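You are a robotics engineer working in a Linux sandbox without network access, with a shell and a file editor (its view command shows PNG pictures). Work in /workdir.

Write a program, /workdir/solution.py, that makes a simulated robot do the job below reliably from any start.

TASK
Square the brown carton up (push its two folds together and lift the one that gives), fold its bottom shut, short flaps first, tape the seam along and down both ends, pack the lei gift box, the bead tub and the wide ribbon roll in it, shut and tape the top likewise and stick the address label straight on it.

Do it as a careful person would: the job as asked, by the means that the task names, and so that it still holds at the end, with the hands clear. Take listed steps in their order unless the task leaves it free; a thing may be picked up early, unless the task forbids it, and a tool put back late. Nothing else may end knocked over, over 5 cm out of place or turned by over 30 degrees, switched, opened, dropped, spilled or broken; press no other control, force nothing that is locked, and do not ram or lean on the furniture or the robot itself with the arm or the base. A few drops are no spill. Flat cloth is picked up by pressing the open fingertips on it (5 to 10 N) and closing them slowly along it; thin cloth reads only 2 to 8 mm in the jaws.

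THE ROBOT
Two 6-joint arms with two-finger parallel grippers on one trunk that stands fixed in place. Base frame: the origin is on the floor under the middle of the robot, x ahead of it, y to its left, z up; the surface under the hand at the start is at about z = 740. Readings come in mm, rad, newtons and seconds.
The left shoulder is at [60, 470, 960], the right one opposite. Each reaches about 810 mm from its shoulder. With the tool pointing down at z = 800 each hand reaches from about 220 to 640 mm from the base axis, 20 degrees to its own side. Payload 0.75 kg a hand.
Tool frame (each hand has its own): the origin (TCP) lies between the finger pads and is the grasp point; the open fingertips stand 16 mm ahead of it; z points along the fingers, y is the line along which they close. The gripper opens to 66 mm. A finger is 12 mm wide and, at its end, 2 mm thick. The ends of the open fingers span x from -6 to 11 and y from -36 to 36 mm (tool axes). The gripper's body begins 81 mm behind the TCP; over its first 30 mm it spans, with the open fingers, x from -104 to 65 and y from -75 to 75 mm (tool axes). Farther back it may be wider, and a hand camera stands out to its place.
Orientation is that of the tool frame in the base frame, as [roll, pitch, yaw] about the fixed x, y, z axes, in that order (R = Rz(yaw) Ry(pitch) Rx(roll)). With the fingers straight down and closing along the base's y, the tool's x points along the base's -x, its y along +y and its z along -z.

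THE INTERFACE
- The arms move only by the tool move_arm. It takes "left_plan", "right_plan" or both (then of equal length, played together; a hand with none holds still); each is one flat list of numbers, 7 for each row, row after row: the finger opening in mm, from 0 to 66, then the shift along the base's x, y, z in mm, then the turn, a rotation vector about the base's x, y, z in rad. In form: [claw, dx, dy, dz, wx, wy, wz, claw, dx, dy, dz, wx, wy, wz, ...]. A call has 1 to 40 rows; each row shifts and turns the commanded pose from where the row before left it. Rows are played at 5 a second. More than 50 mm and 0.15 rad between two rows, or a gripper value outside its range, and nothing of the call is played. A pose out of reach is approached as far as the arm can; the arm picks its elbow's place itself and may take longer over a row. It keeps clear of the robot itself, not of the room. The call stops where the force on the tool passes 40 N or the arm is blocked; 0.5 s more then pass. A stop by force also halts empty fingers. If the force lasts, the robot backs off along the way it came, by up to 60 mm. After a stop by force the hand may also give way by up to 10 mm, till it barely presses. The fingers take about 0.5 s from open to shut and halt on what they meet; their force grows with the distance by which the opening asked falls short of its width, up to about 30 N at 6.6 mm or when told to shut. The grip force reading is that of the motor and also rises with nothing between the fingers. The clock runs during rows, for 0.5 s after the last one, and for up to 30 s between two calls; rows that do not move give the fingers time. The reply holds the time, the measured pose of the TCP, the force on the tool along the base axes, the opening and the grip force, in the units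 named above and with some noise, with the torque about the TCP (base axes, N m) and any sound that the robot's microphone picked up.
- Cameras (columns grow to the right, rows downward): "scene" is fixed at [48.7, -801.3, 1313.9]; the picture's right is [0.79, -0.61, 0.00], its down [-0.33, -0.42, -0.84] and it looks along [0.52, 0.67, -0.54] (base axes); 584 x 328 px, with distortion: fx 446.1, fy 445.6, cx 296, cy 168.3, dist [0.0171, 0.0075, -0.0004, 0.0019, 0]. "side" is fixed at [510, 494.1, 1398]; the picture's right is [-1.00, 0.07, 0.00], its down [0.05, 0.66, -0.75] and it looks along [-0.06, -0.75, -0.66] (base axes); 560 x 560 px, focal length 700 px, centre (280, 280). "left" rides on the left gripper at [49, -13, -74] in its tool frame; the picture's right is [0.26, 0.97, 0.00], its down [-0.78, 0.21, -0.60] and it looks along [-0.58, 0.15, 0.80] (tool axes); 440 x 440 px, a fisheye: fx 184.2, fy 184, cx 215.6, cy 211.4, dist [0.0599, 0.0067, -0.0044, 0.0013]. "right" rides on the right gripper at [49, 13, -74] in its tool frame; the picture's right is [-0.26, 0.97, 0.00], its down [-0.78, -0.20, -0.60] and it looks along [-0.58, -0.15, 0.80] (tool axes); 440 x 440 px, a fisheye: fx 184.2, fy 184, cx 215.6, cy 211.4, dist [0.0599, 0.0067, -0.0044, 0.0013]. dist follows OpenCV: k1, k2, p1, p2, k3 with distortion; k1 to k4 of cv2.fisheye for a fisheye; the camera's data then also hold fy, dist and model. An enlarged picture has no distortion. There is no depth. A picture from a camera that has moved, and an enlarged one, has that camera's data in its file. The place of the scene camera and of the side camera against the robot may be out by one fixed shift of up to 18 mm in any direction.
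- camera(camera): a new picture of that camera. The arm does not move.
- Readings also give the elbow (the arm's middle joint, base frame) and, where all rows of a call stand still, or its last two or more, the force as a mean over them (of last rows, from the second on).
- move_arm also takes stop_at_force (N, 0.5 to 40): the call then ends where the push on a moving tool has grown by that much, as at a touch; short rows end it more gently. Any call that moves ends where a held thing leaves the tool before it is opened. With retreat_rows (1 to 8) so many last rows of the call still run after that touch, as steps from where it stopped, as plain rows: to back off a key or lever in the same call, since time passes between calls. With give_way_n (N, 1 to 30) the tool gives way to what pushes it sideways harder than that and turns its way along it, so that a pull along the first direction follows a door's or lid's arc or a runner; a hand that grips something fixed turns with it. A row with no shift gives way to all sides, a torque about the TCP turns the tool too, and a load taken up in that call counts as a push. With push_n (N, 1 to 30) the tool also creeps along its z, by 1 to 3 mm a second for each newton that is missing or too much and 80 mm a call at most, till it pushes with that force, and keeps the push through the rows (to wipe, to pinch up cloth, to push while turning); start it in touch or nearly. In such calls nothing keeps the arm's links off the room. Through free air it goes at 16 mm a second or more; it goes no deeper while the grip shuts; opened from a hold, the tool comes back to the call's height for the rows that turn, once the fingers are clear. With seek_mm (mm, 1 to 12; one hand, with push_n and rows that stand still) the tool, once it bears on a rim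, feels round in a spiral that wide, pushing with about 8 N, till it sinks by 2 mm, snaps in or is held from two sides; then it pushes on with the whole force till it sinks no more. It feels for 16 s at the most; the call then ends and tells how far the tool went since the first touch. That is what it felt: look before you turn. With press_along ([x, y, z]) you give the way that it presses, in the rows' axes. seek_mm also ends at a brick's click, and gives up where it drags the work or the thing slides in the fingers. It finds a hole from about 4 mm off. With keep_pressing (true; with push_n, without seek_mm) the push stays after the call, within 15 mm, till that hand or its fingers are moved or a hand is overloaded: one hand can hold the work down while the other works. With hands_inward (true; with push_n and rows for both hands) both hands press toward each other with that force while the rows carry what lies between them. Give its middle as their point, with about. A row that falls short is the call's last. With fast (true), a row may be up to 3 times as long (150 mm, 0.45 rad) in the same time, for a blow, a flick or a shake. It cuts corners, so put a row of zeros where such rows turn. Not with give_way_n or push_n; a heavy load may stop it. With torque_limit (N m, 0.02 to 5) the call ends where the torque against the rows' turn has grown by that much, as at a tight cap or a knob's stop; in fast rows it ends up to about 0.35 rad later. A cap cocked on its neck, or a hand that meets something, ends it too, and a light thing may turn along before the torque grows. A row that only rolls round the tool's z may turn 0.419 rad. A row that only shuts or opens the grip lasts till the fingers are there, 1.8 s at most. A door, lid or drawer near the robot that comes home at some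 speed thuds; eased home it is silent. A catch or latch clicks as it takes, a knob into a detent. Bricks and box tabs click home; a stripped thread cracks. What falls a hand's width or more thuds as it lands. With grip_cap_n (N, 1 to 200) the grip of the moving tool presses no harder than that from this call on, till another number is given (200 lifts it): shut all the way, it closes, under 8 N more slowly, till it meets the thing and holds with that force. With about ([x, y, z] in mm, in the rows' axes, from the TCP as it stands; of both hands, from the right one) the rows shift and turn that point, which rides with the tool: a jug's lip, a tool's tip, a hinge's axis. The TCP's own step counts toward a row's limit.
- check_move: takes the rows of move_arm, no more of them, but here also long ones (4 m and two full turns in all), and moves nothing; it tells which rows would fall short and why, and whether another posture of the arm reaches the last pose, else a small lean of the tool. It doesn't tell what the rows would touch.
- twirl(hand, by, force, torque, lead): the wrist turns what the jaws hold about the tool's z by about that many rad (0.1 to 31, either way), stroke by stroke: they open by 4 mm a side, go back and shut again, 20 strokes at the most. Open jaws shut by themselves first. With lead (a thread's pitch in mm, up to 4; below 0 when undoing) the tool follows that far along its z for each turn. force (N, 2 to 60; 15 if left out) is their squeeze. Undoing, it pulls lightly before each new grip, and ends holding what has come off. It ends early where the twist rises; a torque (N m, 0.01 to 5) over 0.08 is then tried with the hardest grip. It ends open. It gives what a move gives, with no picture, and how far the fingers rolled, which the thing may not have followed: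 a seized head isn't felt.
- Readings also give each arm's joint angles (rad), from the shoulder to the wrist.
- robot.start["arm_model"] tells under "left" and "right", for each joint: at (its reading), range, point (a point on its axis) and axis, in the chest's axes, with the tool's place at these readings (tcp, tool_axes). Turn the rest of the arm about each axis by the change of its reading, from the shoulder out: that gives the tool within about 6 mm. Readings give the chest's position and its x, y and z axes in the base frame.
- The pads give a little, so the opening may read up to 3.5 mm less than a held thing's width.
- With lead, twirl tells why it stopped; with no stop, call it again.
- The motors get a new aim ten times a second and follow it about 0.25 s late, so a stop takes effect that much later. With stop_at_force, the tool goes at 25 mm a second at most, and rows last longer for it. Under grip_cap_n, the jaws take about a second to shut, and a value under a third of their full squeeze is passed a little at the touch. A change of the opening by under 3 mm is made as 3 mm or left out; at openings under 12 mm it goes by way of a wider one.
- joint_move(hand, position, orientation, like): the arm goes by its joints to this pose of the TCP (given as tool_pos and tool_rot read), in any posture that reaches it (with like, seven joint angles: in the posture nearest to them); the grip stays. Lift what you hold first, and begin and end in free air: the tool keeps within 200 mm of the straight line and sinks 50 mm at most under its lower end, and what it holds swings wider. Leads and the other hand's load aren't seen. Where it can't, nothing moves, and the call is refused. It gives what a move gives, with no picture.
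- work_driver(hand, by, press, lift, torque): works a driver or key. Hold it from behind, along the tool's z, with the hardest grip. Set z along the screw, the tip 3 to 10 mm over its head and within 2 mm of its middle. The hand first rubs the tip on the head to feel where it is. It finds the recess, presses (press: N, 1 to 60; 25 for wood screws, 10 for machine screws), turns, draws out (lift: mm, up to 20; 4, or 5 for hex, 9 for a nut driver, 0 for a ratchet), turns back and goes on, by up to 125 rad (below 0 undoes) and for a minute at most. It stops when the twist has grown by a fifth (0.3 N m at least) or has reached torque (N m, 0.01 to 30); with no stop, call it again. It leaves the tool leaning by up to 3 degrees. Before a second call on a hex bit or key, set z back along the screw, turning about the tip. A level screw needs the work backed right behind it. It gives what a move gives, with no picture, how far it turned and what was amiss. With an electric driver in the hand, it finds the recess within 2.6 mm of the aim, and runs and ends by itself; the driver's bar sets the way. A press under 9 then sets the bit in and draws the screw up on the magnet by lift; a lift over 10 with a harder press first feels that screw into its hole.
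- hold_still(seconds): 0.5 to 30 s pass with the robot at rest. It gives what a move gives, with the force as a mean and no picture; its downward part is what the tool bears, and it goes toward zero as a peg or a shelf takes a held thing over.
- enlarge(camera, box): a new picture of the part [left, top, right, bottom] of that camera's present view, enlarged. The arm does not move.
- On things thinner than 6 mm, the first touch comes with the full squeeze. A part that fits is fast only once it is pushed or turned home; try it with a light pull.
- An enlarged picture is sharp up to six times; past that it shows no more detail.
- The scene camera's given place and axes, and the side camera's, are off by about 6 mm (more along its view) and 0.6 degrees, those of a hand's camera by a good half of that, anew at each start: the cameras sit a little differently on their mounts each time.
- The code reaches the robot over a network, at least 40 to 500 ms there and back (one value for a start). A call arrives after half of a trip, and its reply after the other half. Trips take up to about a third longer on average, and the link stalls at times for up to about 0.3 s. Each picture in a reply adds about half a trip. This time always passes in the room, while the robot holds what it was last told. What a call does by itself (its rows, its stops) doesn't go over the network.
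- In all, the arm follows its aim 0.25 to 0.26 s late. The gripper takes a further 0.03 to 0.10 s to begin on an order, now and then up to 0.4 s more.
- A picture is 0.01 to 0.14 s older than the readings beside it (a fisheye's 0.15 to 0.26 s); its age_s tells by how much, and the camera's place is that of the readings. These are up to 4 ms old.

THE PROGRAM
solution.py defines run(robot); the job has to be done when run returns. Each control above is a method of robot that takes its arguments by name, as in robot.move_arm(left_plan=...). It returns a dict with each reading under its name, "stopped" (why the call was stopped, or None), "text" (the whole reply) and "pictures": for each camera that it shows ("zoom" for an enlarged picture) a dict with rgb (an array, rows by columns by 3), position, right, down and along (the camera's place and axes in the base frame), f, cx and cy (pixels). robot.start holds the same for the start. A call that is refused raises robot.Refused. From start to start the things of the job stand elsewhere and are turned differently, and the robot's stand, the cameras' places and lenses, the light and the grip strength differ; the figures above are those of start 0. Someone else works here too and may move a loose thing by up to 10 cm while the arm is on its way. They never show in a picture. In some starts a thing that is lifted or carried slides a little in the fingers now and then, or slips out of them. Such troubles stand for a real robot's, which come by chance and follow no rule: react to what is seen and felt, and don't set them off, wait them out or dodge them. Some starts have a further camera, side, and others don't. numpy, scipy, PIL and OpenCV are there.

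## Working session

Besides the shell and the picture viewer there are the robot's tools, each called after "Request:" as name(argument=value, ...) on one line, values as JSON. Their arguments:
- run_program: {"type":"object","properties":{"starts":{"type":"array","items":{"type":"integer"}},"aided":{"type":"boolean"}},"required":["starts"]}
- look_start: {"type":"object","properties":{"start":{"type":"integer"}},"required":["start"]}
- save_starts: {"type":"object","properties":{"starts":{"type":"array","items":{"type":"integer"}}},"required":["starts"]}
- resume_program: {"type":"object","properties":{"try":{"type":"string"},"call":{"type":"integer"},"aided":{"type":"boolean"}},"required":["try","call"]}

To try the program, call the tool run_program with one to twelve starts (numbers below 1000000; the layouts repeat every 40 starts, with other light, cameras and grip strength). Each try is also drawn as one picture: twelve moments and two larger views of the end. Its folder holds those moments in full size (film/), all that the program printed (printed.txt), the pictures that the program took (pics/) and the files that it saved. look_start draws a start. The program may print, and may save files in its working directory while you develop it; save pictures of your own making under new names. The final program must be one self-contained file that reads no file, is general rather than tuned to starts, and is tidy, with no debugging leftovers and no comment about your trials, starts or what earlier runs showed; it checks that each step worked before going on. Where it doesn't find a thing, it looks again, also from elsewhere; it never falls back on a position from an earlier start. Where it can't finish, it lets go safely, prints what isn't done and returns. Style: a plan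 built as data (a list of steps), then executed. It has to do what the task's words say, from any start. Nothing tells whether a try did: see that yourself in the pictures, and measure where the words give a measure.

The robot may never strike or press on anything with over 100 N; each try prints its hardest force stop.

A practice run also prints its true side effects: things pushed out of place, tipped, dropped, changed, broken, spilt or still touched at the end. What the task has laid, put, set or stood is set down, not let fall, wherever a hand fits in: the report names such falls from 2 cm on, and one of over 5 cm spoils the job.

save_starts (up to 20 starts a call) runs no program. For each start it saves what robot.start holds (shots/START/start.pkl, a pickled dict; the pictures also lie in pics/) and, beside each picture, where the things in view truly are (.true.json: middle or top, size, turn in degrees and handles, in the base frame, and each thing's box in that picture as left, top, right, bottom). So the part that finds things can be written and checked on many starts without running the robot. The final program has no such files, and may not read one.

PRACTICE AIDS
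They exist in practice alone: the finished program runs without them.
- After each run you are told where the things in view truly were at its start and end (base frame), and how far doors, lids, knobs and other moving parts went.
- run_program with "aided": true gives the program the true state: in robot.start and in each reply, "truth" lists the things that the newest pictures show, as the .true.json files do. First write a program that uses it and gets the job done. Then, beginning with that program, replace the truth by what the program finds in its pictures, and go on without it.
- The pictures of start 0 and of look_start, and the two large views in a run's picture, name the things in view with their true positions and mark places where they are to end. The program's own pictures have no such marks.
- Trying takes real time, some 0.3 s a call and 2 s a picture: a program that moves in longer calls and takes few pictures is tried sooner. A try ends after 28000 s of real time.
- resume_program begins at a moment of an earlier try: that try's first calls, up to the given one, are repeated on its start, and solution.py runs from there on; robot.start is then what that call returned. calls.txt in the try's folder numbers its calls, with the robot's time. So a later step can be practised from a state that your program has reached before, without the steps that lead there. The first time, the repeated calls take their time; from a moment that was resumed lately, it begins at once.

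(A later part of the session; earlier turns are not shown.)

```bash
cd /workdir && wc -l src/*.py && cat src/a_geom.py src/b_arm.py
```

```text
   112 src/a_geom.py
   256 src/b_arm.py
   291 src/c_room.py
    92 src/d_sight.py
   348 src/e_eyes.py
   858 src/f_job.py
    52 src/g_plan.py
  2009 total
import numpy as np
from scipy.spatial.transform import Rotation

# ---------------------------------------------------------------- geometry

UP = np.array([0.0, 0.0, 1.0])


def vec(*values):
    return np.array(values, float)


def length(v):
    return np.linalg.norm(v, axis=-1)


def unit(v):
    return np.asarray(v, float) / length(v)[..., None]


def points(x, y, z):
    return np.stack(np.broadcast_arrays(x, y, z), -1).astype(float)


def rot(rotvec):
    return Rotation.from_rotvec(rotvec).as_matrix()


def rotvec(matrix):
    return Rotation.from_matrix(matrix).as_rotvec()


def axis_turn(degrees, i, j):
    angle = np.radians(degrees)
    R = np.zeros(np.shape(angle) + (3, 3)) + np.eye(3)
    R[..., i, i] = R[..., j, j] = np.cos(angle)
    R[..., j, i], R[..., i, j] = np.sin(angle), -np.sin(angle)
    return R


def rot_x(degrees):
    return axis_turn(degrees, 1, 2)


def rot_y(degrees):
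    return axis_turn(degrees, 2, 0)


def rot_z(degrees):
    return axis_turn(degrees, 0, 1)


def lean(heading, tilt, roll=0):
    """Tool axes for fingers that lean from straight down toward a heading (degrees)."""
    return rot_z(heading) @ rot_y(180 - tilt) @ rot_z(roll)


def aimed(along, closing):
    """Tool axes for fingers that point along one direction and close about along another."""
    z = unit(along)
    x = unit(np.cross(closing, z))
    return np.stack(np.broadcast_arrays(x, np.cross(z, x), z), -1)


def bearing(v):
    return np.degrees(np.arctan2(v[..., 1], v[..., 0]))


def wrap(degrees, period=360):
    return (degrees + period / 2) % period - period / 2


def grid(*ranges):
    """All combinations of the values, as one row for each range."""
    return np.array(np.meshgrid(*ranges, indexing="ij"), float).reshape(len(ranges), -1)


class Frame:
    """A rigid pose, or an array of them; calling it maps its own coordinates into the outer frame."""

    def __init__(self, p=(0, 0, 0), R=np.eye(3)):
        self.p, self.R = np.array(p, float), np.array(R, float)

    def __call__(self, *point):
        return self.p + self.way(*point)

    def way(self, *direction):
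        direction = np.asarray(direction[0], float) if len(direction) == 1 else points(*direction)
        return direction @ self.R.T if self.R.ndim == 2 else (self.R @ direction[..., None])[..., 0]

    def __matmul__(self, other):
        return Frame(self(other.p), self.R @ other.R)

    def inverse(self):
        back = Frame(R=np.swapaxes(self.R, -1, -2))
        return Frame(-back.way(self.p), back.R)

    def shifted(self, shift):
        return Frame(self.p + shift, self.R)

    def toward(self, other, part):
        turn = rot(part * rotvec(other.R @ self.R.T))
        return Frame(self.p + part * (other.p - self.p), turn @ self.R)

    @property
    def yaw(self):
        return bearing(self.R[..., 0])


def placed(own_point, at, R):
    """The pose with these axes that has its own point at a place."""
    return Frame(at - Frame(R=R).way(own_point), R)
from a_geom import *
import re
from dataclasses import dataclass, field, replace

# ---------------------------------------------------------------- the arms

HANDS = ("left", "right")
OTHER = dict(zip(HANDS, HANDS[::-1]))
SHOULDER = {"left": vec(60, 470, 960), "right": vec(60, -470, 960)}
UPPER_ARM, FOREARM, HAND, CRANK = 305.85, 300.0, 199.7, 0.196
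JOINT_RANGE = np.array([[-3.054, 3.054], [-1.815, 1.2217], [0.035, 3.107],
                        [-3.054, 3.054], [-1.8326, 2.199], [-3.054, 3.054]])
JOINT_SIGNS = {"left": vec(-1, 1, 1, -1, 1, -1), "right": np.ones(6)}
STIFFNESS = vec(65, 265, 227, 78, 90, 10.4) * 1e3   # N mm per rad
SAG = vec(0, 1.87, 2, 12, 10, 0) * 1e-6            # rad per N mm of the arm's own weight
FRICTION = vec(1, 3, 5.6, 4.6, 5, 4) * 1e-3         # rad that a moving joint trails by
LOAD_FRICTION = vec(0, 1.45, 0, 0, 0, 0) * 1e-6     # more of it, per N mm of weight


HOOK = [lambda *a: None]   # note(
def note(*a): return HOOK[0](*a)


class Trouble(Exception):
    """A step did not come out as it should."""


def chain(hand, q):
    """The tool's pose, and each joint's place and axis."""
    d = np.moveaxis(np.degrees(q), -1, 0)
    waist = rot_z(d[0])
    elbow = SHOULDER[hand] + (waist @ rot_y(d[1] + np.degrees(CRANK)))[..., 2] * UPPER_ARM
    forearm = waist @ rot_y(d[1] + d[2]) @ rot_z(d[3])
    wrist = elbow + forearm[..., 2] * FOREARM
    R = forearm @ rot_y(d[4]) @ rot_z(d[5])
    places = np.broadcast_arrays(SHOULDER[hand], SHOULDER[hand], elbow, wrist, wrist, wrist)
    axes = np.broadcast_arrays(UP, waist[..., 1], waist[..., 1], forearm[..., 2], forearm[..., 1], R[..., 2])
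    return Frame(wrist + R[..., 2] * HAND, R), np.array(places), np.array(axes)


def posture(hand, pose, flip=1):
    """The joint angles that give a tool pose, with the wrist bent one way or the other, and the reach left."""
    w = pose(0, 0, -HAND) - SHOULDER[hand]
    spare = UPPER_ARM + FOREARM - length(w)
    d = np.clip(length(w), 10, UPPER_ARM + FOREARM - 0.01)
    rise = np.arccos((UPPER_ARM ** 2 + d * d - FOREARM ** 2) / (2 * UPPER_ARM * d))
    bend = np.arccos((d * d - UPPER_ARM ** 2 - FOREARM ** 2) / (2 * UPPER_ARM * FOREARM))
    q = [np.radians(bearing(w)), np.arctan2(length(w[..., :2]), w[..., 2]) - rise - CRANK, bend + CRANK]
    M = rot_y(-np.degrees(q[1] + q[2])) @ rot_z(-np.degrees(q[0])) @ pose.R
    q += [np.arctan2(flip * M[..., 1, 2], flip * M[..., 0, 2]), flip * np.arccos(np.clip(M[..., 2, 2], -1, 1)),
          np.arctan2(flip * M[..., 2, 1], -flip * M[..., 2, 0])]
    return np.stack(q, -1), spare


def torques(places, axes, point, force, joints=6):
    """Joint torques (N mm) of a force at a point that the first so many joints carry."""
    torque = np.einsum("ij,ij->i", axes, np.cross(point - places, force))
    torque[joints:] = 0
    return torque


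def own_weight(tool, places, axes):
    shoulder, _, elbow, wrist = places[:4]
    return (torques(places, axes, 0.3 * shoulder + 0.7 * elbow, -7.85 * UP, 2)
            + torques(places, axes, 0.4 * elbow + 0.6 * wrist, -7.26 * UP, 3)
            + torques(places, axes, tool(-10, 0, -120), -9.32 * UP))


@dataclass
class Aim:
    """Where a tool is to be, how far open, and with what force it is to push there."""
    pose: Frame = None
    grip: float = None
    push: np.ndarray = field(default_factory=lambda: np.zeros(3))
    carton: object = None   # the carton as it will be by then, where the move changes it
    flip: int = 1           # the way that the wrist is bent
    q: np.ndarray = None    # the joint angles, where the arm is to go there by its joints


class Arm:
    """Turns aims into rows, making up for the soft joints' sag and friction."""

    camera_error = Frame()                  # how its camera sits, against how it is said to
    contact = vec(0, 0, 12)                 # where in the tool frame its pushes act
    load, load_at = 0.0, vec(0, 0, 0)       # the weight that it carries, and where
    cargo, holds = np.zeros((0, 4)), 0.0    # that thing as balls in the tool frame, and its width

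    def __init__(self, hand, reading):
        self.hand = hand
        self.offset = np.zeros(6)   # true joint angles less their readings
        self.read(reading)
        self.restart(self.width, sagging=0.6)

    def empty(self):
        self.contact, self.load, self.cargo, self.holds = Arm.contact, Arm.load, Arm.cargo, Arm.holds

    def read(self, reading):
        get = lambda name: reading[f"{self.hand}_{name}"]
        self.reading = Frame(get("tool_pos"), Rotation.from_euler("xyz", get("tool_rot")).as_matrix())
        self.force = np.array(reading.get(f"{self.hand}_mean force") or get("force"), float)
        self.width = get("width")
        self.joints = np.delete(get("joint angles"), 2) * JOINT_SIGNS[self.hand]

    @property
    def pose(self):
        """Where the tool truly is."""
        true, read = (chain(self.hand, q)[0] for q in (self.joints + self.offset, self.joints))
        return true @ read.inverse() @ self.reading

    def restart(self, grip, sagging=0.0):
        """Take the measured pose as the commanded one, as the robot does after a stop."""
        self.q = self.loaded = self.joints + self.offset
        self.aim = Aim(self.pose, min(grip, 66), flip=np.sign(self.q[4]))
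        sag = sagging * SAG * own_weight(*chain(self.hand, self.q))
        self.command = chain(self.hand, self.joints - sag)[0] if sagging else self.reading
        self.slack = np.zeros(6)
        self.trim = np.zeros(6)

    def rebase(self):
        """Keep the command as it is, now that the offsets are known."""
        command = self.command
        self.restart(self.aim.grip)
        self.command = command

    def crept(self, push):
        """Account for the way that the robot has crept by itself to push with a force."""
        way = unit(push)
        pose = self.aim.pose.shifted(way * (way @ (self.pose.p - self.aim.pose.p)))
        self.order(replace(self.aim, pose=pose, push=self.aim.push + push))
        self.command = self.command.shifted(way * (way @ (self.wanted.p - self.command.p)))

    def order(self, aim):
        """The opening and the pose to command for an aim."""
        self.q, spare = posture(self.hand, aim.pose, aim.flip) if aim.q is None else (aim.q, 0)
        self.aim = replace(aim, flip=np.sign(self.q[4]), q=None)
        if spare < 0:
            raise Trouble(f"a place is out of the {self.hand} arm's reach")
        tool, places, axes = chain(self.hand, self.q)
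        weight = own_weight(tool, places, axes)
        effort = (torques(places, axes, tool(self.contact), aim.push)
                  + torques(places, axes, tool(self.load_at), self.load * UP))
        loaded = self.q + self.trim + effort / STIFFNESS
        self.slack = np.clip(self.slack + (loaded - self.loaded) / 0.004, -1, 1)
        self.loaded = loaded
        friction = FRICTION + LOAD_FRICTION * np.abs(weight)
        self.motors = loaded - self.offset - SAG * weight + 0.9 * friction * self.slack
        self.wanted = chain(self.hand, self.motors)[0]
        return aim.grip, self.wanted

    def row(self, grip, pose):
        shift, turn = pose.p - self.command.p, rotvec(pose.R @ self.command.R.T)
        shift *= min(1, 49.5 / (length(shift) + 1e-9))
        turn *= min(1, 0.149 / (length(turn) + 1e-9))
        self.command = Frame(self.command.p + shift, rot(turn) @ self.command.R)
        return [float(v) for v in (grip, *shift, *turn)]


class Arms:
    """Both arms, moved together through lists of aims."""

    def __init__(self, robot):
        self.robot = robot
        self.arm = {hand: Arm(hand, robot.start) for hand in HANDS}

    def __getitem__(self, hand):
        return self.arm[hand]

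    def move(self, speed=150, turn=35, wait=0, may_stop=False, touch=None, press=None, **paths):
        """Play left= and right= aims leg by leg, at so many mm and degrees a second."""
        paths = {h: list(p) if isinstance(p, list) else [p] for h, p in paths.items() if p}
        rows = {hand: [] for hand in paths}
        for leg in range(max(map(len, paths.values()))):
            legs, count = {}, 1
            for hand, path in paths.items():
                old = self[hand].aim
                new = path[leg] if leg < len(path) else old
                new = Aim(new) if isinstance(new, Frame) else new
                new = replace(new, pose=new.pose or old.pose, grip=old.grip if new.grip is None else new.grip)
                angle = np.degrees(length(rotvec(new.pose.R @ old.pose.R.T)))
                seconds = max(length(new.pose.p - old.pose.p) / speed, angle / turn, length(new.push - old.push) / 20)
                legs[hand], count = (old, self[hand].q, new), max(count, int(np.ceil(5 * seconds - 0.05)))
            for hand, (old, q, new) in legs.items():
                for part in np.arange(1, count + 1) / count:
                    rows[hand].append(self[hand].order(Aim(
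                        old.pose.toward(new.pose, part), new.grip, old.push + part * (new.push - old.push),
                        flip=old.flip, q=None if new.q is None else q + part * (new.q - q))))
        for hand in rows:
            rows[hand] += rows[hand][-1:] * wait
        if touch:
            return self.play(rows, True, stop_at_force=touch)
        if press is None:
            return self.play(rows, may_stop)
        done = self.play(rows, may_stop, push_n=float(np.linalg.norm(press)),
                         press_along=[float(v) for v in unit(press)])
        for hand in rows if done else ():
            self[hand].crept(np.array(press, float))
        return done

    def play(self, orders, may_stop=False, **options):
        """Send orders as rows. An empty hand that has only brushed past something goes on."""
        while any(orders.values()):
            reply = self.robot.move_arm(**options, **{
                f"{hand}_plan": [v for order in some[:40] for v in self[hand].row(*order)]
                for hand, some in orders.items()})
            why = reply["stopped"] or "".join(f"{key}: {reply[key]}" for key in reply if "out of reach" in key)
            brushed = re.search(r"row (\d+) \((\w+) hand\): the held thing left", why)
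            brushed = brushed and not self[brushed[2]].holds and int(brushed[1])
            for hand, arm in self.arm.items():
                arm.read(reply)
                if reply["stopped"]:
                    arm.command = arm.reading
                if why and not brushed and hand in orders:
                    arm.restart(orders[hand][0][0], sagging=0 if reply["stopped"] else 1)
                elif reply["stopped"] and hand not in orders:
                    self.robot.move_arm(**{f"{hand}_plan": arm.row(*arm.order(arm.aim)) + arm.row(*arm.order(arm.aim))})
            if why and not brushed:
                if may_stop:
                    return False
                raise Trouble("a move ended early: " + why)
            orders = {hand: some[min(brushed, len(some) - 1) if brushed else 40:] for hand, some in orders.items()}
        return True

    def swing(self, hand, aim):
        """Go a short way by the joints, as rows cannot where the wrist is straight."""
        arm = self[hand]
        arm.command = arm.order(aim)[1]
        reply = self.robot.joint_move(hand=hand, position=arm.command.p.tolist(),
                                      orientation=Rotation.from_matrix(arm.command.R).as_euler("xyz").tolist(),
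                                      like=np.insert(arm.motors * JOINT_SIGNS[hand], 2, 0).tolist())
        for each in self.arm.values():
            each.read(reply)
        if reply["stopped"]:
            arm.restart(aim.grip)
            raise Trouble("a move ended early: " + reply["stopped"])

    def rest(self, seconds):
        reply = self.robot.hold_still(seconds=seconds)
        for arm in self.arm.values():
            arm.read(reply)

    def squeeze(self, hand, force=200):
        """Shut the fingers with no more than this force."""
        arm = self[hand]
        self.play({hand: [arm.order(replace(arm.aim, grip=0))] * 6}, grip_cap_n=force)
        return arm.width

    def settle(self, *hands, within=1.5, tries=2):
        """Trim the commands until the free-standing tools read as aimed."""
        for _ in range(tries):
            off = [h for h in hands if np.linalg.norm(self[h].pose.p - self[h].aim.pose.p) > within]
            if not off:
                return
            for hand in off:
                arm = self[hand]
                arm.trim += 0.8 * np.clip(arm.q - posture(hand, arm.pose, arm.aim.flip)[0], -0.03, 0.03)
            self.move(**{hand: self[hand].aim for hand in off})
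```

```bash
cd /workdir && cat src/c_room.py src/g_plan.py dev/main.py
```

```text
from b_arm import *
from contextlib import contextmanager, suppress
from functools import cache
from scipy.spatial.distance import cdist

# ---------------------------------------------------------------- keeping clear

# The hand as balls (x, y, z, radius) in the tool frame; a finger's y counts from its tip's inner face.
FINGER_BALLS = np.array([(x, y, z, r) for xs, y, z, r in [
    ((-1.5, 5.5), 1.2, 14.5, 1.5), ((-3, 6), 2.7, 8, 2.3), ((-5, 6), 4.5, 0, 3), ((-7, 6), 7.3, -10, 5),
    ((-8, 6), 10, -20, 7), ((-12, 12), 13, -35, 8.5), ((-17, 17), 16, -50, 10), ((-17, 17), 17, -68, 10)]
    for x in xs])
BODY_BALLS = np.array(
    [(x, y, -90, 12) for x in (-9, 9) for y in (-66, -46, 46, 66)]
    + [(x, y, -90, 12) for x in (-17, 17) for y in (-24, 0, 24)]
    + [(x, y, -117, 18) for x in (-28, -6) for y in (-12, 12)]
    + [(x, y, z, 13) for x in (-107, -76) for y in (-13, 13) for z in (-103, -126)]
    + [(50, 0, -85, 22), (-52, 0, -135, 15), (0, 0, -150, 30), (0, 0, -175, 30), (0, 0, -200, 32)], float)


def arm_balls(hand, q, width, cargo=np.zeros((0, 4)), grown=True):
    """The whole arm as balls, each grown by the room that it is to keep: none at the fingertips."""
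    tool, (shoulder, _, elbow, wrist, _, _), _ = chain(hand, q)
    fingers = FINGER_BALLS + (0, width / 2, 0, 0)
    balls = np.vstack([fingers, fingers * (1, -1, 1, 1), BODY_BALLS])
    balls[:, 3] += grown * np.minimum(0.11 * (16 - balls[:, 2]) - 4, 12)
    balls = np.vstack([balls, cargo])
    links = np.concatenate([np.linspace(wrist, elbow, 9)[1:], np.linspace(elbow, shoulder, 8)[1:4]])
    centres = np.concatenate([tool.p[..., None, :] + balls[:, :3] @ np.swapaxes(tool.R, -1, -2),
                              np.moveaxis(links, 0, -2)], -2)
    radii = np.r_[balls[:, 3], np.full(len(links), 46)]
    return np.concatenate([centres, np.broadcast_to(radii[:, None], centres[..., :1].shape)], -1)


@dataclass
class Block:
    """A box or an upright drum: the pose of its middle, and its size."""
    pose: Frame
    size: tuple
    round: bool = False

    def corners(self):
        return self.pose(grid((-1, 1), (-1, 1), (-1, 1)).T * self.size / 2)

    def distance(self, at):
        own = (at - self.pose.p) @ self.pose.R
        x, y, z = np.moveaxis(np.abs(own) - np.asarray(self.size) / 2, -1, 0)
        if self.round:
            x, y = length(own[..., :2]) - self.size[0] / 2, -np.inf
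        outside = np.sqrt(np.maximum(x, 0) ** 2 + np.maximum(y, 0) ** 2 + np.maximum(z, 0) ** 2)
        return outside + np.minimum(np.maximum(np.maximum(x, y), z), 0)


def distances(balls, blocks, others=None):
    """How far each ball is from the nearest block or other ball."""
    flat = balls.reshape(-1, 4)
    nearest = np.min([block.distance(flat[:, :3]) for block in blocks], 0, initial=np.inf)
    if others is not None:
        nearest = np.minimum(nearest, (cdist(flat[:, :3], others[:, :3]) - others[:, 3]).min(1) + 6)
    return (nearest - flat[:, 3]).reshape(balls.shape[:-1])


TABLE_Z = 740.0
PLATFORM = [Block(Frame((0, 0, 735)), (360, 1400, 200))] + [
    Block(Frame((60, y, 880)), (200, 180, 170)) for y in (470, -470)]

# ---------------------------------------------------------------- the carton

CARD, FLAP, SHUT = 3.2, 76.0, (90,) * 4
END, SIDE, TOP = 113.2, 78.2, 52.5            # the shut carton's outer faces, from its middle
WALLS = [(220.0, 101.0), (150.0, 94.0)] * 2   # length and height, in turn round the carton


@dataclass
class Carton:
    """The carton about its middle: x along the long walls, z along the folds between the walls."""
    pose: Frame
    angle: float = 90.0              # between the first wall and the second
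    upper: tuple = (0, 0, 0, 0)      # how far each flap at the +z end is folded in
    lower: tuple = (0, 0, 0, 0)

    def wall(self, i):
        """The middle of a wall, with x along it and y into the carton."""
        turn = rot_z(180 * (i // 2) + self.angle * (i % 2))
        across = rot_z(180 * ((i + 1) // 2) + self.angle * ((i + 1) % 2))[:, 0] * WALLS[i - 1][0] / 2
        return self.pose @ Frame(-across - turn[:, 1] * CARD / 2, turn)

    def flap(self, i, angle=None, end=1):
        """The middle of a flap's crease, with z toward its free edge and y out of its inner face."""
        if angle is None:
            angle = (self.upper if end > 0 else self.lower)[i]
        return self.wall(i) @ Frame((0, 0, end * WALLS[i][1] / 2), rot_y(90 - 90 * end) @ rot_x(-angle))

    def blocks(self):
        blocks = [Block(self.wall(i), (length, CARD, height)) for i, (length, height) in enumerate(WALLS)]
        for end in (1, -1):
            blocks += [Block(self.flap(i, end=end) @ Frame((0, 0, FLAP / 2)), (length - 6, CARD, FLAP))
                       for i, (length, _) in enumerate(WALLS)]
        return blocks

    def opened(self, angle):
        """The same carton opened to another angle, with its first wall where it is."""
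        other = replace(self, angle=angle)
        return replace(other, pose=other.pose.shifted(self.wall(0).p - other.wall(0).p))

    def set_down(self, pose, height=0):
        """The same carton in another pose, raised or sunk till it stands so high above the table."""
        lowest = min(block.corners()[:, 2].min() for block in replace(self, pose=pose).blocks())
        return replace(self, pose=pose.shifted((TABLE_Z + height - lowest) * UP))

    def renamed(self):
        """The same carton, with its axes turned so that its ends change names."""
        swap = lambda flaps: tuple(flaps[i] for i in (2, 1, 0, 3))
        return Carton(self.pose @ Frame(R=rot_x(180)), 180 - self.angle, swap(self.lower), swap(self.upper))


# ---------------------------------------------------------------- the tape gun
# Its axes, as it lies: x from the handle to the nose, y the way that the tape trails, z up.

GUN_GRIP, GUN_ROLL, ROLLER = vec(-43, -17, -4), vec(35.5, 8.5, -1), vec(141.5, -50.5, -1)
ROLLER_RADIUS, GUN_WEIGHT, HANDLE_WIDTH = 12.0, 3.0, 21.8
GUN_HELD = placed(GUN_GRIP, vec(8, 0, 2), rot_y(-49) @ np.diag([1, -1, -1]))   # about how it hangs in the tool frame
GUN_BALLS = np.array([(x, -17, 0, 22) for x in (-140, -115, -90, -65)]
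                     + [(*(GUN_ROLL + rot_z(a)[:, 0] * 28), 34) for a in range(0, 360, 60)]
                     + [(x, y, -26, 12) for x in (-30, 0, 30, 60) for y in (-20, 15)]
                     + [(x, y - x / 2, -26, 12) for x in (80, 100, 120) for y in (14, 32)]
                     + [(*(ROLLER + (0, 0, z)), 5) for z in (-26, 22)])


# ---------------------------------------------------------------- choosing postures and ways

PARKED = {"left": Aim(Frame((370, 330, 1000), lean(-20, 0)), 66), "right": Aim(Frame((370, -470, 1000), lean(20, 0)), 66)}


class Room:
    """What stands round the arms, and the choice of postures and ways that keep clear of it."""

    ENOUGH = vec(25, 12, 12, 12)   # spare reach (mm), wrist bend and joint travel (degrees), room (mm)
    LEAST = -5                     # the smallest of these margins that will do
    strain, limit = 0, np.inf      # how awkward a plan is so far, and from where on it is given up

    def __init__(self, arms):
        self.arms = arms
        self.things = {"robot": PLATFORM, "table": [Block(Frame((600, 0, TABLE_Z - 20)), (800, 2000, 40))]}
        self.carton = None

    def blocks(self, carton=None, without=()):
        carton = carton or self.carton
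        things = dict(self.things, carton=carton.blocks() if carton else [])
        return [block for name, blocks in things.items() if name not in without for block in blocks]

    def balls(self, hand, aim=None):
        arm = self.arms[hand]
        aim = aim or arm.aim
        return arm_balls(hand, posture(hand, aim.pose, aim.flip)[0], max(aim.grip, arm.holds), arm.cargo)

    def strains(self, margins, enough=12):
        return (np.maximum(1 - margins / enough, 0) ** 2).sum(-1) + 99 * (margins.min(-1) < self.LEAST)

    def allow(self, margin, what):
        self.bear(self.strains(vec(margin)), what)

    def bear(self, strain, what):
        self.strain += strain
        if strain >= 99 or self.strain >= self.limit:
            raise Trouble(f"the {what} has no room")

    @contextmanager
    def trying(self):
        """Try a part of a plan that has alternatives."""
        before = self.strain
        try:
            yield
        except Trouble:
            self.strain = before

    def choose(self, hand, path, options, cost=0, beside=None, without=(), flips=(1, -1)):
        """Of the lists of aims path(*option), one for each column of options, the easiest to follow.

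        With beside, the other hand follows those aims meanwhile; if it is empty, that hand is left out.
        """
        arm, other = self.arms[hand], OTHER[hand]
        flip = np.repeat(flips, options.shape[1])
        cost = np.tile(np.broadcast_to(cost - np.min(cost), options.shape[1]), len(flips)) + 0.03 * (flip != arm.aim.flip)
        options, count = np.tile(options, len(flips)), len(flip)
        aims = path(*options)
        beside = [self.arms[other].aim] if beside is None else beside
        solved = [posture(hand, aim.pose.shifted(np.zeros((count, 3))), flip) for aim in aims]
        q, reach = np.array([q for q, _ in solved]), np.min([spare for _, spare in solved], 0) - 8
        low, high = JOINT_RANGE.T + arm.offset
        travel = np.degrees(np.minimum(q - low, high - q).min((0, 2))) - 7
        travel -= 99 * (np.abs(np.diff(q, axis=0)).max((0, 2), initial=0) > 2)
        margins = np.column_stack([reach, np.degrees(abs(q[..., 4]).min(0)) - 17, travel, np.full(count, 99)])

        @cache
        def around(i):
            others = self.balls(other, beside[min(i, len(beside) - 1)]) if beside else None
            return self.blocks(aims[i].carton, without), others

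        unseen, strains = np.ones(count, bool), lambda: self.strains(margins, self.ENOUGH) + cost
        spare = min(99, self.limit - self.strain)
        while unseen[best := strains().argmin()] and strains()[best] < (worst := strains()[~unseen].min(initial=spare)):
            some = np.flatnonzero(unseen)[np.argsort(strains()[unseen], kind="stable")[:64]]
            unseen[some] = False
            for i in np.arange(-1, len(aims) - 1) % len(aims):
                some = some[strains()[some] < worst]
                if len(some):
                    balls = arm_balls(hand, q[i, some], max(aims[i].grip, arm.holds), arm.cargo)
                    room = distances(balls, *around(i))
                    room = np.where((balls[..., 3] < 6) & (room > 0), 99, room).min(1)
                    margins[some, 3] = np.minimum(margins[some, 3], room)
        self.margins, self.chosen = margins[best], options[:, best]
        self.bear(strains()[best], f"{hand} arm")
        return [replace(aim, flip=flip[best]) for aim in path(*self.chosen)]

    def best_spot(self, plan, spots, cost, patience=45):
        """Of the columns of spots, one where plan(*spot) is easy for its cost: sought at random, and round the best."""
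        scaled = spots.T / (np.ptp(spots, axis=1) + 1)
        untried = list(np.argsort(cost.argsort().argsort() * np.random.default_rng(0).random(len(cost)) ** 2))
        best, idle = None, 0
        while untried and (best is None or idle < patience):
            i = untried.pop(0 if best is None or idle % 3 else length(scaled[untried] - scaled[best]).argmin())
            self.strain, idle = 0, idle + (cost[i] < self.limit)
            with suppress(Trouble):
                self.bear(cost[i], "carton")
                plan(*spots[:, i])
                best, idle, self.limit = i, 0, self.strain - 0.02
        self.limit = np.inf
        if best is None:
            raise Trouble("there is no free place on the table")
        return spots[:, best]

    def way(self, hand, aim, others):
        """Postures that lead to an aim through free air: straight, or else up, round and down again."""
        arm, blocks, random = self.arms[hand], self.blocks(), np.random.default_rng(0)
        start, end = arm.q, posture(hand, aim.pose, aim.flip)[0]

        def room(q):
            balls = arm_balls(hand, q, max(aim.grip, arm.holds), arm.cargo)
            balls[..., 3] = np.maximum(balls[..., 3], 10)
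            return balls[..., :3], distances(balls, blocks, others)

        def clear(q, slope):
            """Parts that begin or end close to something have to draw away from it steadily."""
            places, left = room(q)
            needed = [there - 2 + slope * length(places - place) for place, there in ends]
            return np.all(left >= np.minimum(10, np.minimum(*needed)))

        def detour(spread):
            rises = random.uniform(-50, 220, (2, 1)).clip(0, 700 * spread) * (UP + random.normal(0, 0.25, (2, 3)))
            up, down = (posture(hand, at.pose.shifted(rise), at.flip)[0] for at, rise in zip((arm.aim, aim), rises))
            between = up + random.random() * (down - up) + spread * random.normal((0, -0.7, 0, 0, 0, 0))
            low = np.min([np.maximum(JOINT_RANGE[:, 0] + 0.15, (-2, -2, 0.5, -3, -3, -3)), start, end], 0)
            high = np.max([JOINT_RANGE[:, 1] - 0.15, start, end], 0)
            corners = np.clip([start, up, between, down, end], low, high)
            return corners, np.r_[0, np.cumsum(np.abs(np.diff(corners, axis=0) * (2, 2, 2, 1, 1, 1)).max(1) + 1e-6)]

        ends = room(start), room(end)
        for slope, spread in grid((0.15, 0.03), (0, 0.1, 0.2, 0.2, 0.3, 0.3, 0.4, 0.4, 0.6, 0.6, 0.9)).T:
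            for corners, along in sorted((detour(spread) for _ in range(40 if spread else 1)), key=lambda d: d[1][-1]):
                at = lambda parts: np.column_stack([np.interp(parts * along[-1], along, c) for c in corners.T])
                if all(clear(at(np.linspace(0, 1, n)[1:-1]), slope) for n in (10, int(along[-1] / 0.035) + 3)):
                    steps = np.r_[0.3, 0.7, np.ones(int(along[-1] / 0.11)), 0.7, 0.3]
                    return at(np.cumsum(steps) / steps.sum())
        raise Trouble(f"the {hand} arm finds no free way")

    def travel(self, **aims):
        """Bring the hands to their aims, together where their ways lie apart."""
        ways, sweeps = {}, {}
        free = lambda hand: distances(self.balls(hand, aims[hand]), [], self.balls(OTHER[hand])).min()
        order = sorted(aims, key=free, reverse=True)
        if len(order) == 2 and free(order[0]) < 15:
            self.travel(**{order[1]: PARKED[order[1]]})
        for hand in order:
            arm, other = self.arms[hand], OTHER[hand]
            qs = self.way(hand, aims[hand], self.balls(other, aims[other] if other in ways else None))
            ways[hand] = [Aim(chain(hand, q)[0], aims[hand].grip, q=q) for q in qs]
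            sweeps[hand] = arm_balls(hand, np.vstack([arm.q, qs[::-2]]), 66, arm.cargo).reshape(-1, 4)
        straight = {hand: [i for i, aim in enumerate(way) if abs(aim.q[4]) < 0.22] for hand, way in ways.items()}
        apart = len(ways) < 2 or distances(sweeps["left"], [], sweeps["right"]).min() > 5
        if ways and apart and not any(straight.values()):
            self.arms.move(**ways, speed=240, turn=42)
            return
        for hand, way in ways.items():
            done = 0
            for i in straight[hand] + [len(way)]:
                if i > done:
                    self.arms.move(**{hand: way[done:i]}, speed=240, turn=42)
                if i < len(way) and (i + 1 not in straight[hand] or i % 6 == 0):
                    self.arms.swing(hand, way[min(i + 1, len(way) - 1)])
                done = i + 1
from f_job import *

# ---------------------------------------------------------------- the plan

TRIES = 4
PLAN = [
    ("find the things", Job.survey),
    ("make room beside the carton", Job.clear_gun),
    ("square the carton up", Job.square),
    ("stand it bottom up", Job.stand_on_end),
    ("fold the bottom's short flaps", Job.fold_short_flaps),
    ("fold the bottom's far long flap", Job.fold_far_flap),
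    ("fold the bottom's near long flap", Job.fold_near_flap),
    ("tape the bottom", Job.tape),
    ("turn the carton over", Job.turn_over),
    ("bend the long flaps out of the way", Job.spread_flaps, -88),
    ("pack the lei gift box", Job.pack, "gift box"),
    ("pack the ribbon roll", Job.pack, "ribbon roll"),
    ("pack the bead tub", Job.pack, "bead tub"),
    ("fold the top's short flaps", Job.fold_short_flaps),
    ("fold the top's far long flap", Job.fold_far_flap),
    ("fold the top's near long flap", Job.fold_near_flap),
    ("tape the top", Job.tape),
    ("stick the label on", Job.stick_label),
    ("put the tape gun back", Job.restore_gun),
    ("take the hands away", Job.park, *HANDS),
]


def attempt(job, name, action, *arguments):
    """Try a step till its checks pass; after a failure the hands let go and it begins with a new look."""
    failures = (Trouble, job.arms.robot.Refused)
    for _ in range(TRIES):
        try:
            action(job, *arguments)
            return True
        except failures as trouble:
            note("trouble", trouble)
            print(f"{name}: {trouble}")
            with suppress(*failures):
                job.recover()
    with suppress(*failures):
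        job.park(*HANDS)
    return False


def run(robot):
    job = Job(robot)
    for number, step in enumerate(PLAN):
        if not attempt(job, *step):
            print("Not done: " + "; ".join(name for name, *_ in PLAN[number:]))
            return
"""runs the real plan with logging and checkpoints"""
import os
os.environ.setdefault('OPENBLAS_NUM_THREADS','1')
import sys,pickle,builtins,warnings,time,copy,traceback; sys.path.insert(0,'/workdir/src'); warnings.simplefilter('ignore')
from g_plan import *
import g_plan,b_arm
from PIL import Image
np.set_printoptions(precision=1,suppress=True,linewidth=200); cv2.setNumThreads(1)
G=type('G',(),dict(see=False,echo=False,job=None))
def I(v): return '('+','.join('%.0f'%(round(x)+0.) for x in np.ravel(v))+')'
def log(*a):
    with open('log.txt','a') as f: print(G.rb.n,*a,file=f)
    if G.echo: print(*a)
class Spy:
    def __init__(s,robot,n=0): s.rb=robot; s.start=robot.start; s.n=n; s.Refused=robot.Refused; s.T={}; s.r=robot.start; s.fresh=True
    def __getattr__(s,name):
        if name.startswith('__'): raise AttributeError(name)
        def f(**k):
            s.n+=1; r=getattr(s.rb,name)(**k)
            if 'truth' in r and r.get('pictures'):
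                if s.fresh: s.T={}
                s.T.update({t['name']:t for t in r['truth']}); s.fresh=False
            if 'left_tool_pos' in r and not r.get('pictures'):
                s.r=r; s.fresh=True
                with open('track.pkl','ab') as fh: pickle.dump((s.n,name,{k:v for k,v in r.items() if k not in('truth','text')},{h:(a.aim.pose,a.aim.push,a.aim.grip,a.offset,a.command,a.contact) for h,a in G.job.arms.arm.items()}),fh)
            for key in r:
                if 'sound' in key: log('SOUND',r[key])
            if r.get('stopped'): log('STOP',r['stopped'][:110])
            return r
        return f
NAMES={'gift box':'lei gift box','bead tub':'bead tub','ribbon roll':'wide ribbon roll','label':'address label','gun':'red tape gun'}
def flaps(T): return ' '.join(e[0].upper()+I([T.get(f'brown carton {w} {e} flap',{}).get('now',999) for w in ws]).replace('999','?') for e,ws in(('bottom',('front','right','back','left')),('top',('back','right','front','left'))))
def cerr(c,T):
    f=T.get('brown carton'); w=[T.get(f'brown carton {n} wall') for n in('left','right')]
    return ('err'+I([*min((c.wall(i).p-f['centre'] for i in(0,2)),key=length),wrap(c.pose.yaw-f['yaw'],180)]) if f else '')+' a'+I([x['now'] for x in w if x][:1])+' '+flaps(T)
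def proj(c,P):
    Q=np.asarray(P,float)-c['position']; return vec(c['cx'],c['cy'])+c['f']*vec(Q@c['right'],Q@c['down'])/(Q@c['along'])
def zoom(cam,P,half):
    c=G.cams[cam]; u,v=proj(c,P); h=c['f']*half/length(P-c['position']); W,H={'scene':(584,328),'side':(560,560)}[cam]; w=h*W/H; u=np.clip(u,w,W-w); v=np.clip(v,h,H-h)
    r=G.rb.enlarge(camera=cam,box=[max(0,int(u-w)),max(0,int(v-h)),min(W,int(u+w)),min(H,int(v+h))]); Image.fromarray(r['pictures']['zoom']['rgb']).save(f'p{G.rb.n:04d}.png')
def hook(kind,*a):
    T=G.rb.T; j=G.job
    if kind=='fit':
        views,model,q=a; out=[]
        for v,m in list(zip(views,silhouettes(views,*model)))[-3:]:
            im=v.rgb.copy(); im[cv2.dilate(m,np.ones((3,3)))>m]=(0,255,0); out.append(im)
        Image.fromarray(np.hstack(out)).save(f'f{G.rb.n:04d}.jpg',quality=88)
        pickle.dump(dict(views=[{k:x for k,x in v.__dict__.items() if k!='rgb'} for v in views],T=T,carton=j.carton,poses=j.eyes.poses),open(f'f{G.rb.n:04d}.pkl','wb'))
    elif kind=='locate':
        t=T.get(NAMES.get(a[0])); log(' ',a[0],I(a[1].p[:2]),I(a[1].yaw),'q%.2f'%a[2],t and 'err'+I([*(a[1].p-t['centre']),wrap(a[1].yaw-t['yaw'],90)*(len(SHAPES[a[0]].yaws)>1),t['tilt']]))
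    elif kind=='carton':
        c,q=a; e=cerr(c,T)
        log(' ',sys._getframe(3).f_code.co_name[:4],I([*c.pose.p[:2],c.pose.yaw]),'a%.0f'%c.angle,I(c.upper),'q%.2f'%q,e)
    elif kind=='gun':
        t=T.get('red tape gun'); P=j.arms['right'].pose@a[0]; log('   held',I(a[0](ROLLER)),'q%.2f'%a[1],t and 'err'+I(P.p-t['centre'])+I(P(-94.5,-17,0)-t['handles'][0]))
    elif kind=='see':
        if G.see:
            zoom('side' if 'side' in G.cams else 'scene',j.carton.pose.p+30*UP,230 if 'side' in G.cams else 190); log('   see',cerr(j.carton,G.rb.T))
    elif kind=='trouble':
        log('TROUBLE',a[0],[f'{f.name}:{f.lineno}' for f in traceback.extract_tb(a[0].__traceback__)[1:]],getattr(j.room,'margins','') if 'room' in str(a[0]) else ''); G.troubles+=1
        if G.cams and j.carton: zoom('side' if 'side' in G.cams else 'scene',j.carton.pose.p+30*UP,260)
        if G.troubles>G.patience: raise KeyboardInterrupt
    else: log('  ',kind,*[I(x) if isinstance(x,np.ndarray) else round(x,1) if isinstance(x,float) else x for x in a])
b_arm.HOOK[0]=hook
_init=View.__init__
def init(s,*a): _init(s,*a); s.n=G.rb.n if G.job else 0
View.__init__=init
_choose,_spot=Room.choose,Room.best_spot
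def choose(s,hand,*a,**k):
    o=_choose(s,hand,*a,**k)
    if not G.spot and s.margins.min()<2: log('   tight',sys._getframe(1).f_code.co_name,hand,I(s.chosen),o[0].flip,I(s.margins))
    return o
def spot(s,plan,*a):
    G.spot=True; t=time.process_time(); why={}
    def p(*x):
        try: plan(*x)
        except Trouble as e:
            f=[f for f in traceback.extract_tb(e.__traceback__) if 'f_job' in f.filename][-1]; why.setdefault(f'{f.name}:{f.lineno}'+(str(e)[4:6]+str(s.margins.argmin()) if 'arm' in str(e) else ''),[]).append((-round(s.strain),I(x))); raise
    try:
        try: o=_spot(s,p,*a)
        except Trouble: log({k:(len(v),max(v)) for k,v in why.items()}); raise
        s.strain=0; plan(*o); log('   spot',sys._getframe(1).f_code.co_name,I(o),'s%.1f %.0fs'%(s.strain,time.process_time()-t)); return o
    finally: G.spot=False
_way=Room.way
def way(s,hand,aim,others):
    for w,a in(('from',s.arms[hand].aim),('to',aim)):
        b=s.balls(hand,replace(a,grip=aim.grip)); b[:,3]=np.minimum(b[:,3],10); D={n:distances(b,k)+b[:,3] for n,k in dict(s.things,carton=s.carton.blocks() if s.carton else []).items() if k and n not in('table','robot','unseen')}
        D={n:(round(d.min()),int(d.argmin())) for n,d in D.items() if d.min()<17}
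        if D: log('   near',w,hand,[f.name for f in traceback.extract_stack() if 'f_job' in f.filename][-2:],D)
    try: return _way(s,hand,aim,others)
    except Trouble:
        for a in(s.arms[hand].aim,aim):
            b=s.balls(hand,replace(a,grip=aim.grip)); D={n:distances(b,k) for n,k in dict(s.things,carton=s.carton.blocks() if s.carton else []).items() if k}; D['arm']=distances(b,PLATFORM[1:],others)
            log('   noway',hand,I(a.pose.p),I(np.degrees(posture(hand,a.pose,a.flip)[0])),{n:(round(d.min()),int(d.argmin())) for n,d in D.items() if d.min()<15})
        raise
Room.way=way
Room.choose,Room.best_spot,G.spot=choose,spot,False
def save(k):
    j=G.job; rb=j.arms.robot; j.arms.robot=None; pickle.dump((k,j,G.cams),open(f'ck_{rb.n}.pkl','wb')); j.arms.robot=rb
def go(robot,frm=None,until=99,see=False,patience=6,job=None,first=0):
    G.see,G.patience,G.troubles=see,patience,0
    if frm:
        k,job,G.cams=pickle.load(open(f'/workdir/runs/{frm[0]}/ck_{frm[1]}.pkl','rb')); G.rb=job.arms.robot=Spy(robot,frm[1]); first=first or k
    else:
        G.rb=Spy(robot); job=job or Job(G.rb); job.arms.robot=G.rb
        G.cams={c:{k:v for k,v in p.items() if k!='rgb'} for c,p in robot.start.get('pictures',{}).items() if c in('side','scene')}
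    G.job=job
    try:
        for k in range(first,min(until,len(PLAN))):
            log('==',k,PLAN[k][0],'t%.0f'%G.rb.r['time'],time.strftime('%H:%M'))
            if not attempt(job,*PLAN[k]): log('GAVE UP'); return
            save(k+1)
        log('END t%.0f'%G.rb.r['time'],time.strftime('%H:%M'))
    except KeyboardInterrupt: log('ABORT')
    except Exception: log('CRASH',[f"{f.name}:{f.lineno}" for f in traceback.extract_tb(sys.exc_info()[2])],repr(sys.exc_info()[1]))
def ctx(robot,frm):
    G.see,G.patience,G.troubles=True,0,0
    G.k,job,G.cams=pickle.load(open(f'/workdir/runs/{frm[0]}/ck_{frm[1]}.pkl','rb')); G.rb=job.arms.robot=Spy(robot,frm[1]); G.job=job
    return job
def guarded(f):
    def g(robot):
        try: f(robot)
        except Exception: log('CRASH',[f"{f.name}:{f.lineno}" for f in traceback.extract_tb(sys.exc_info()[2])],repr(sys.exc_info()[1]))
    return g
```

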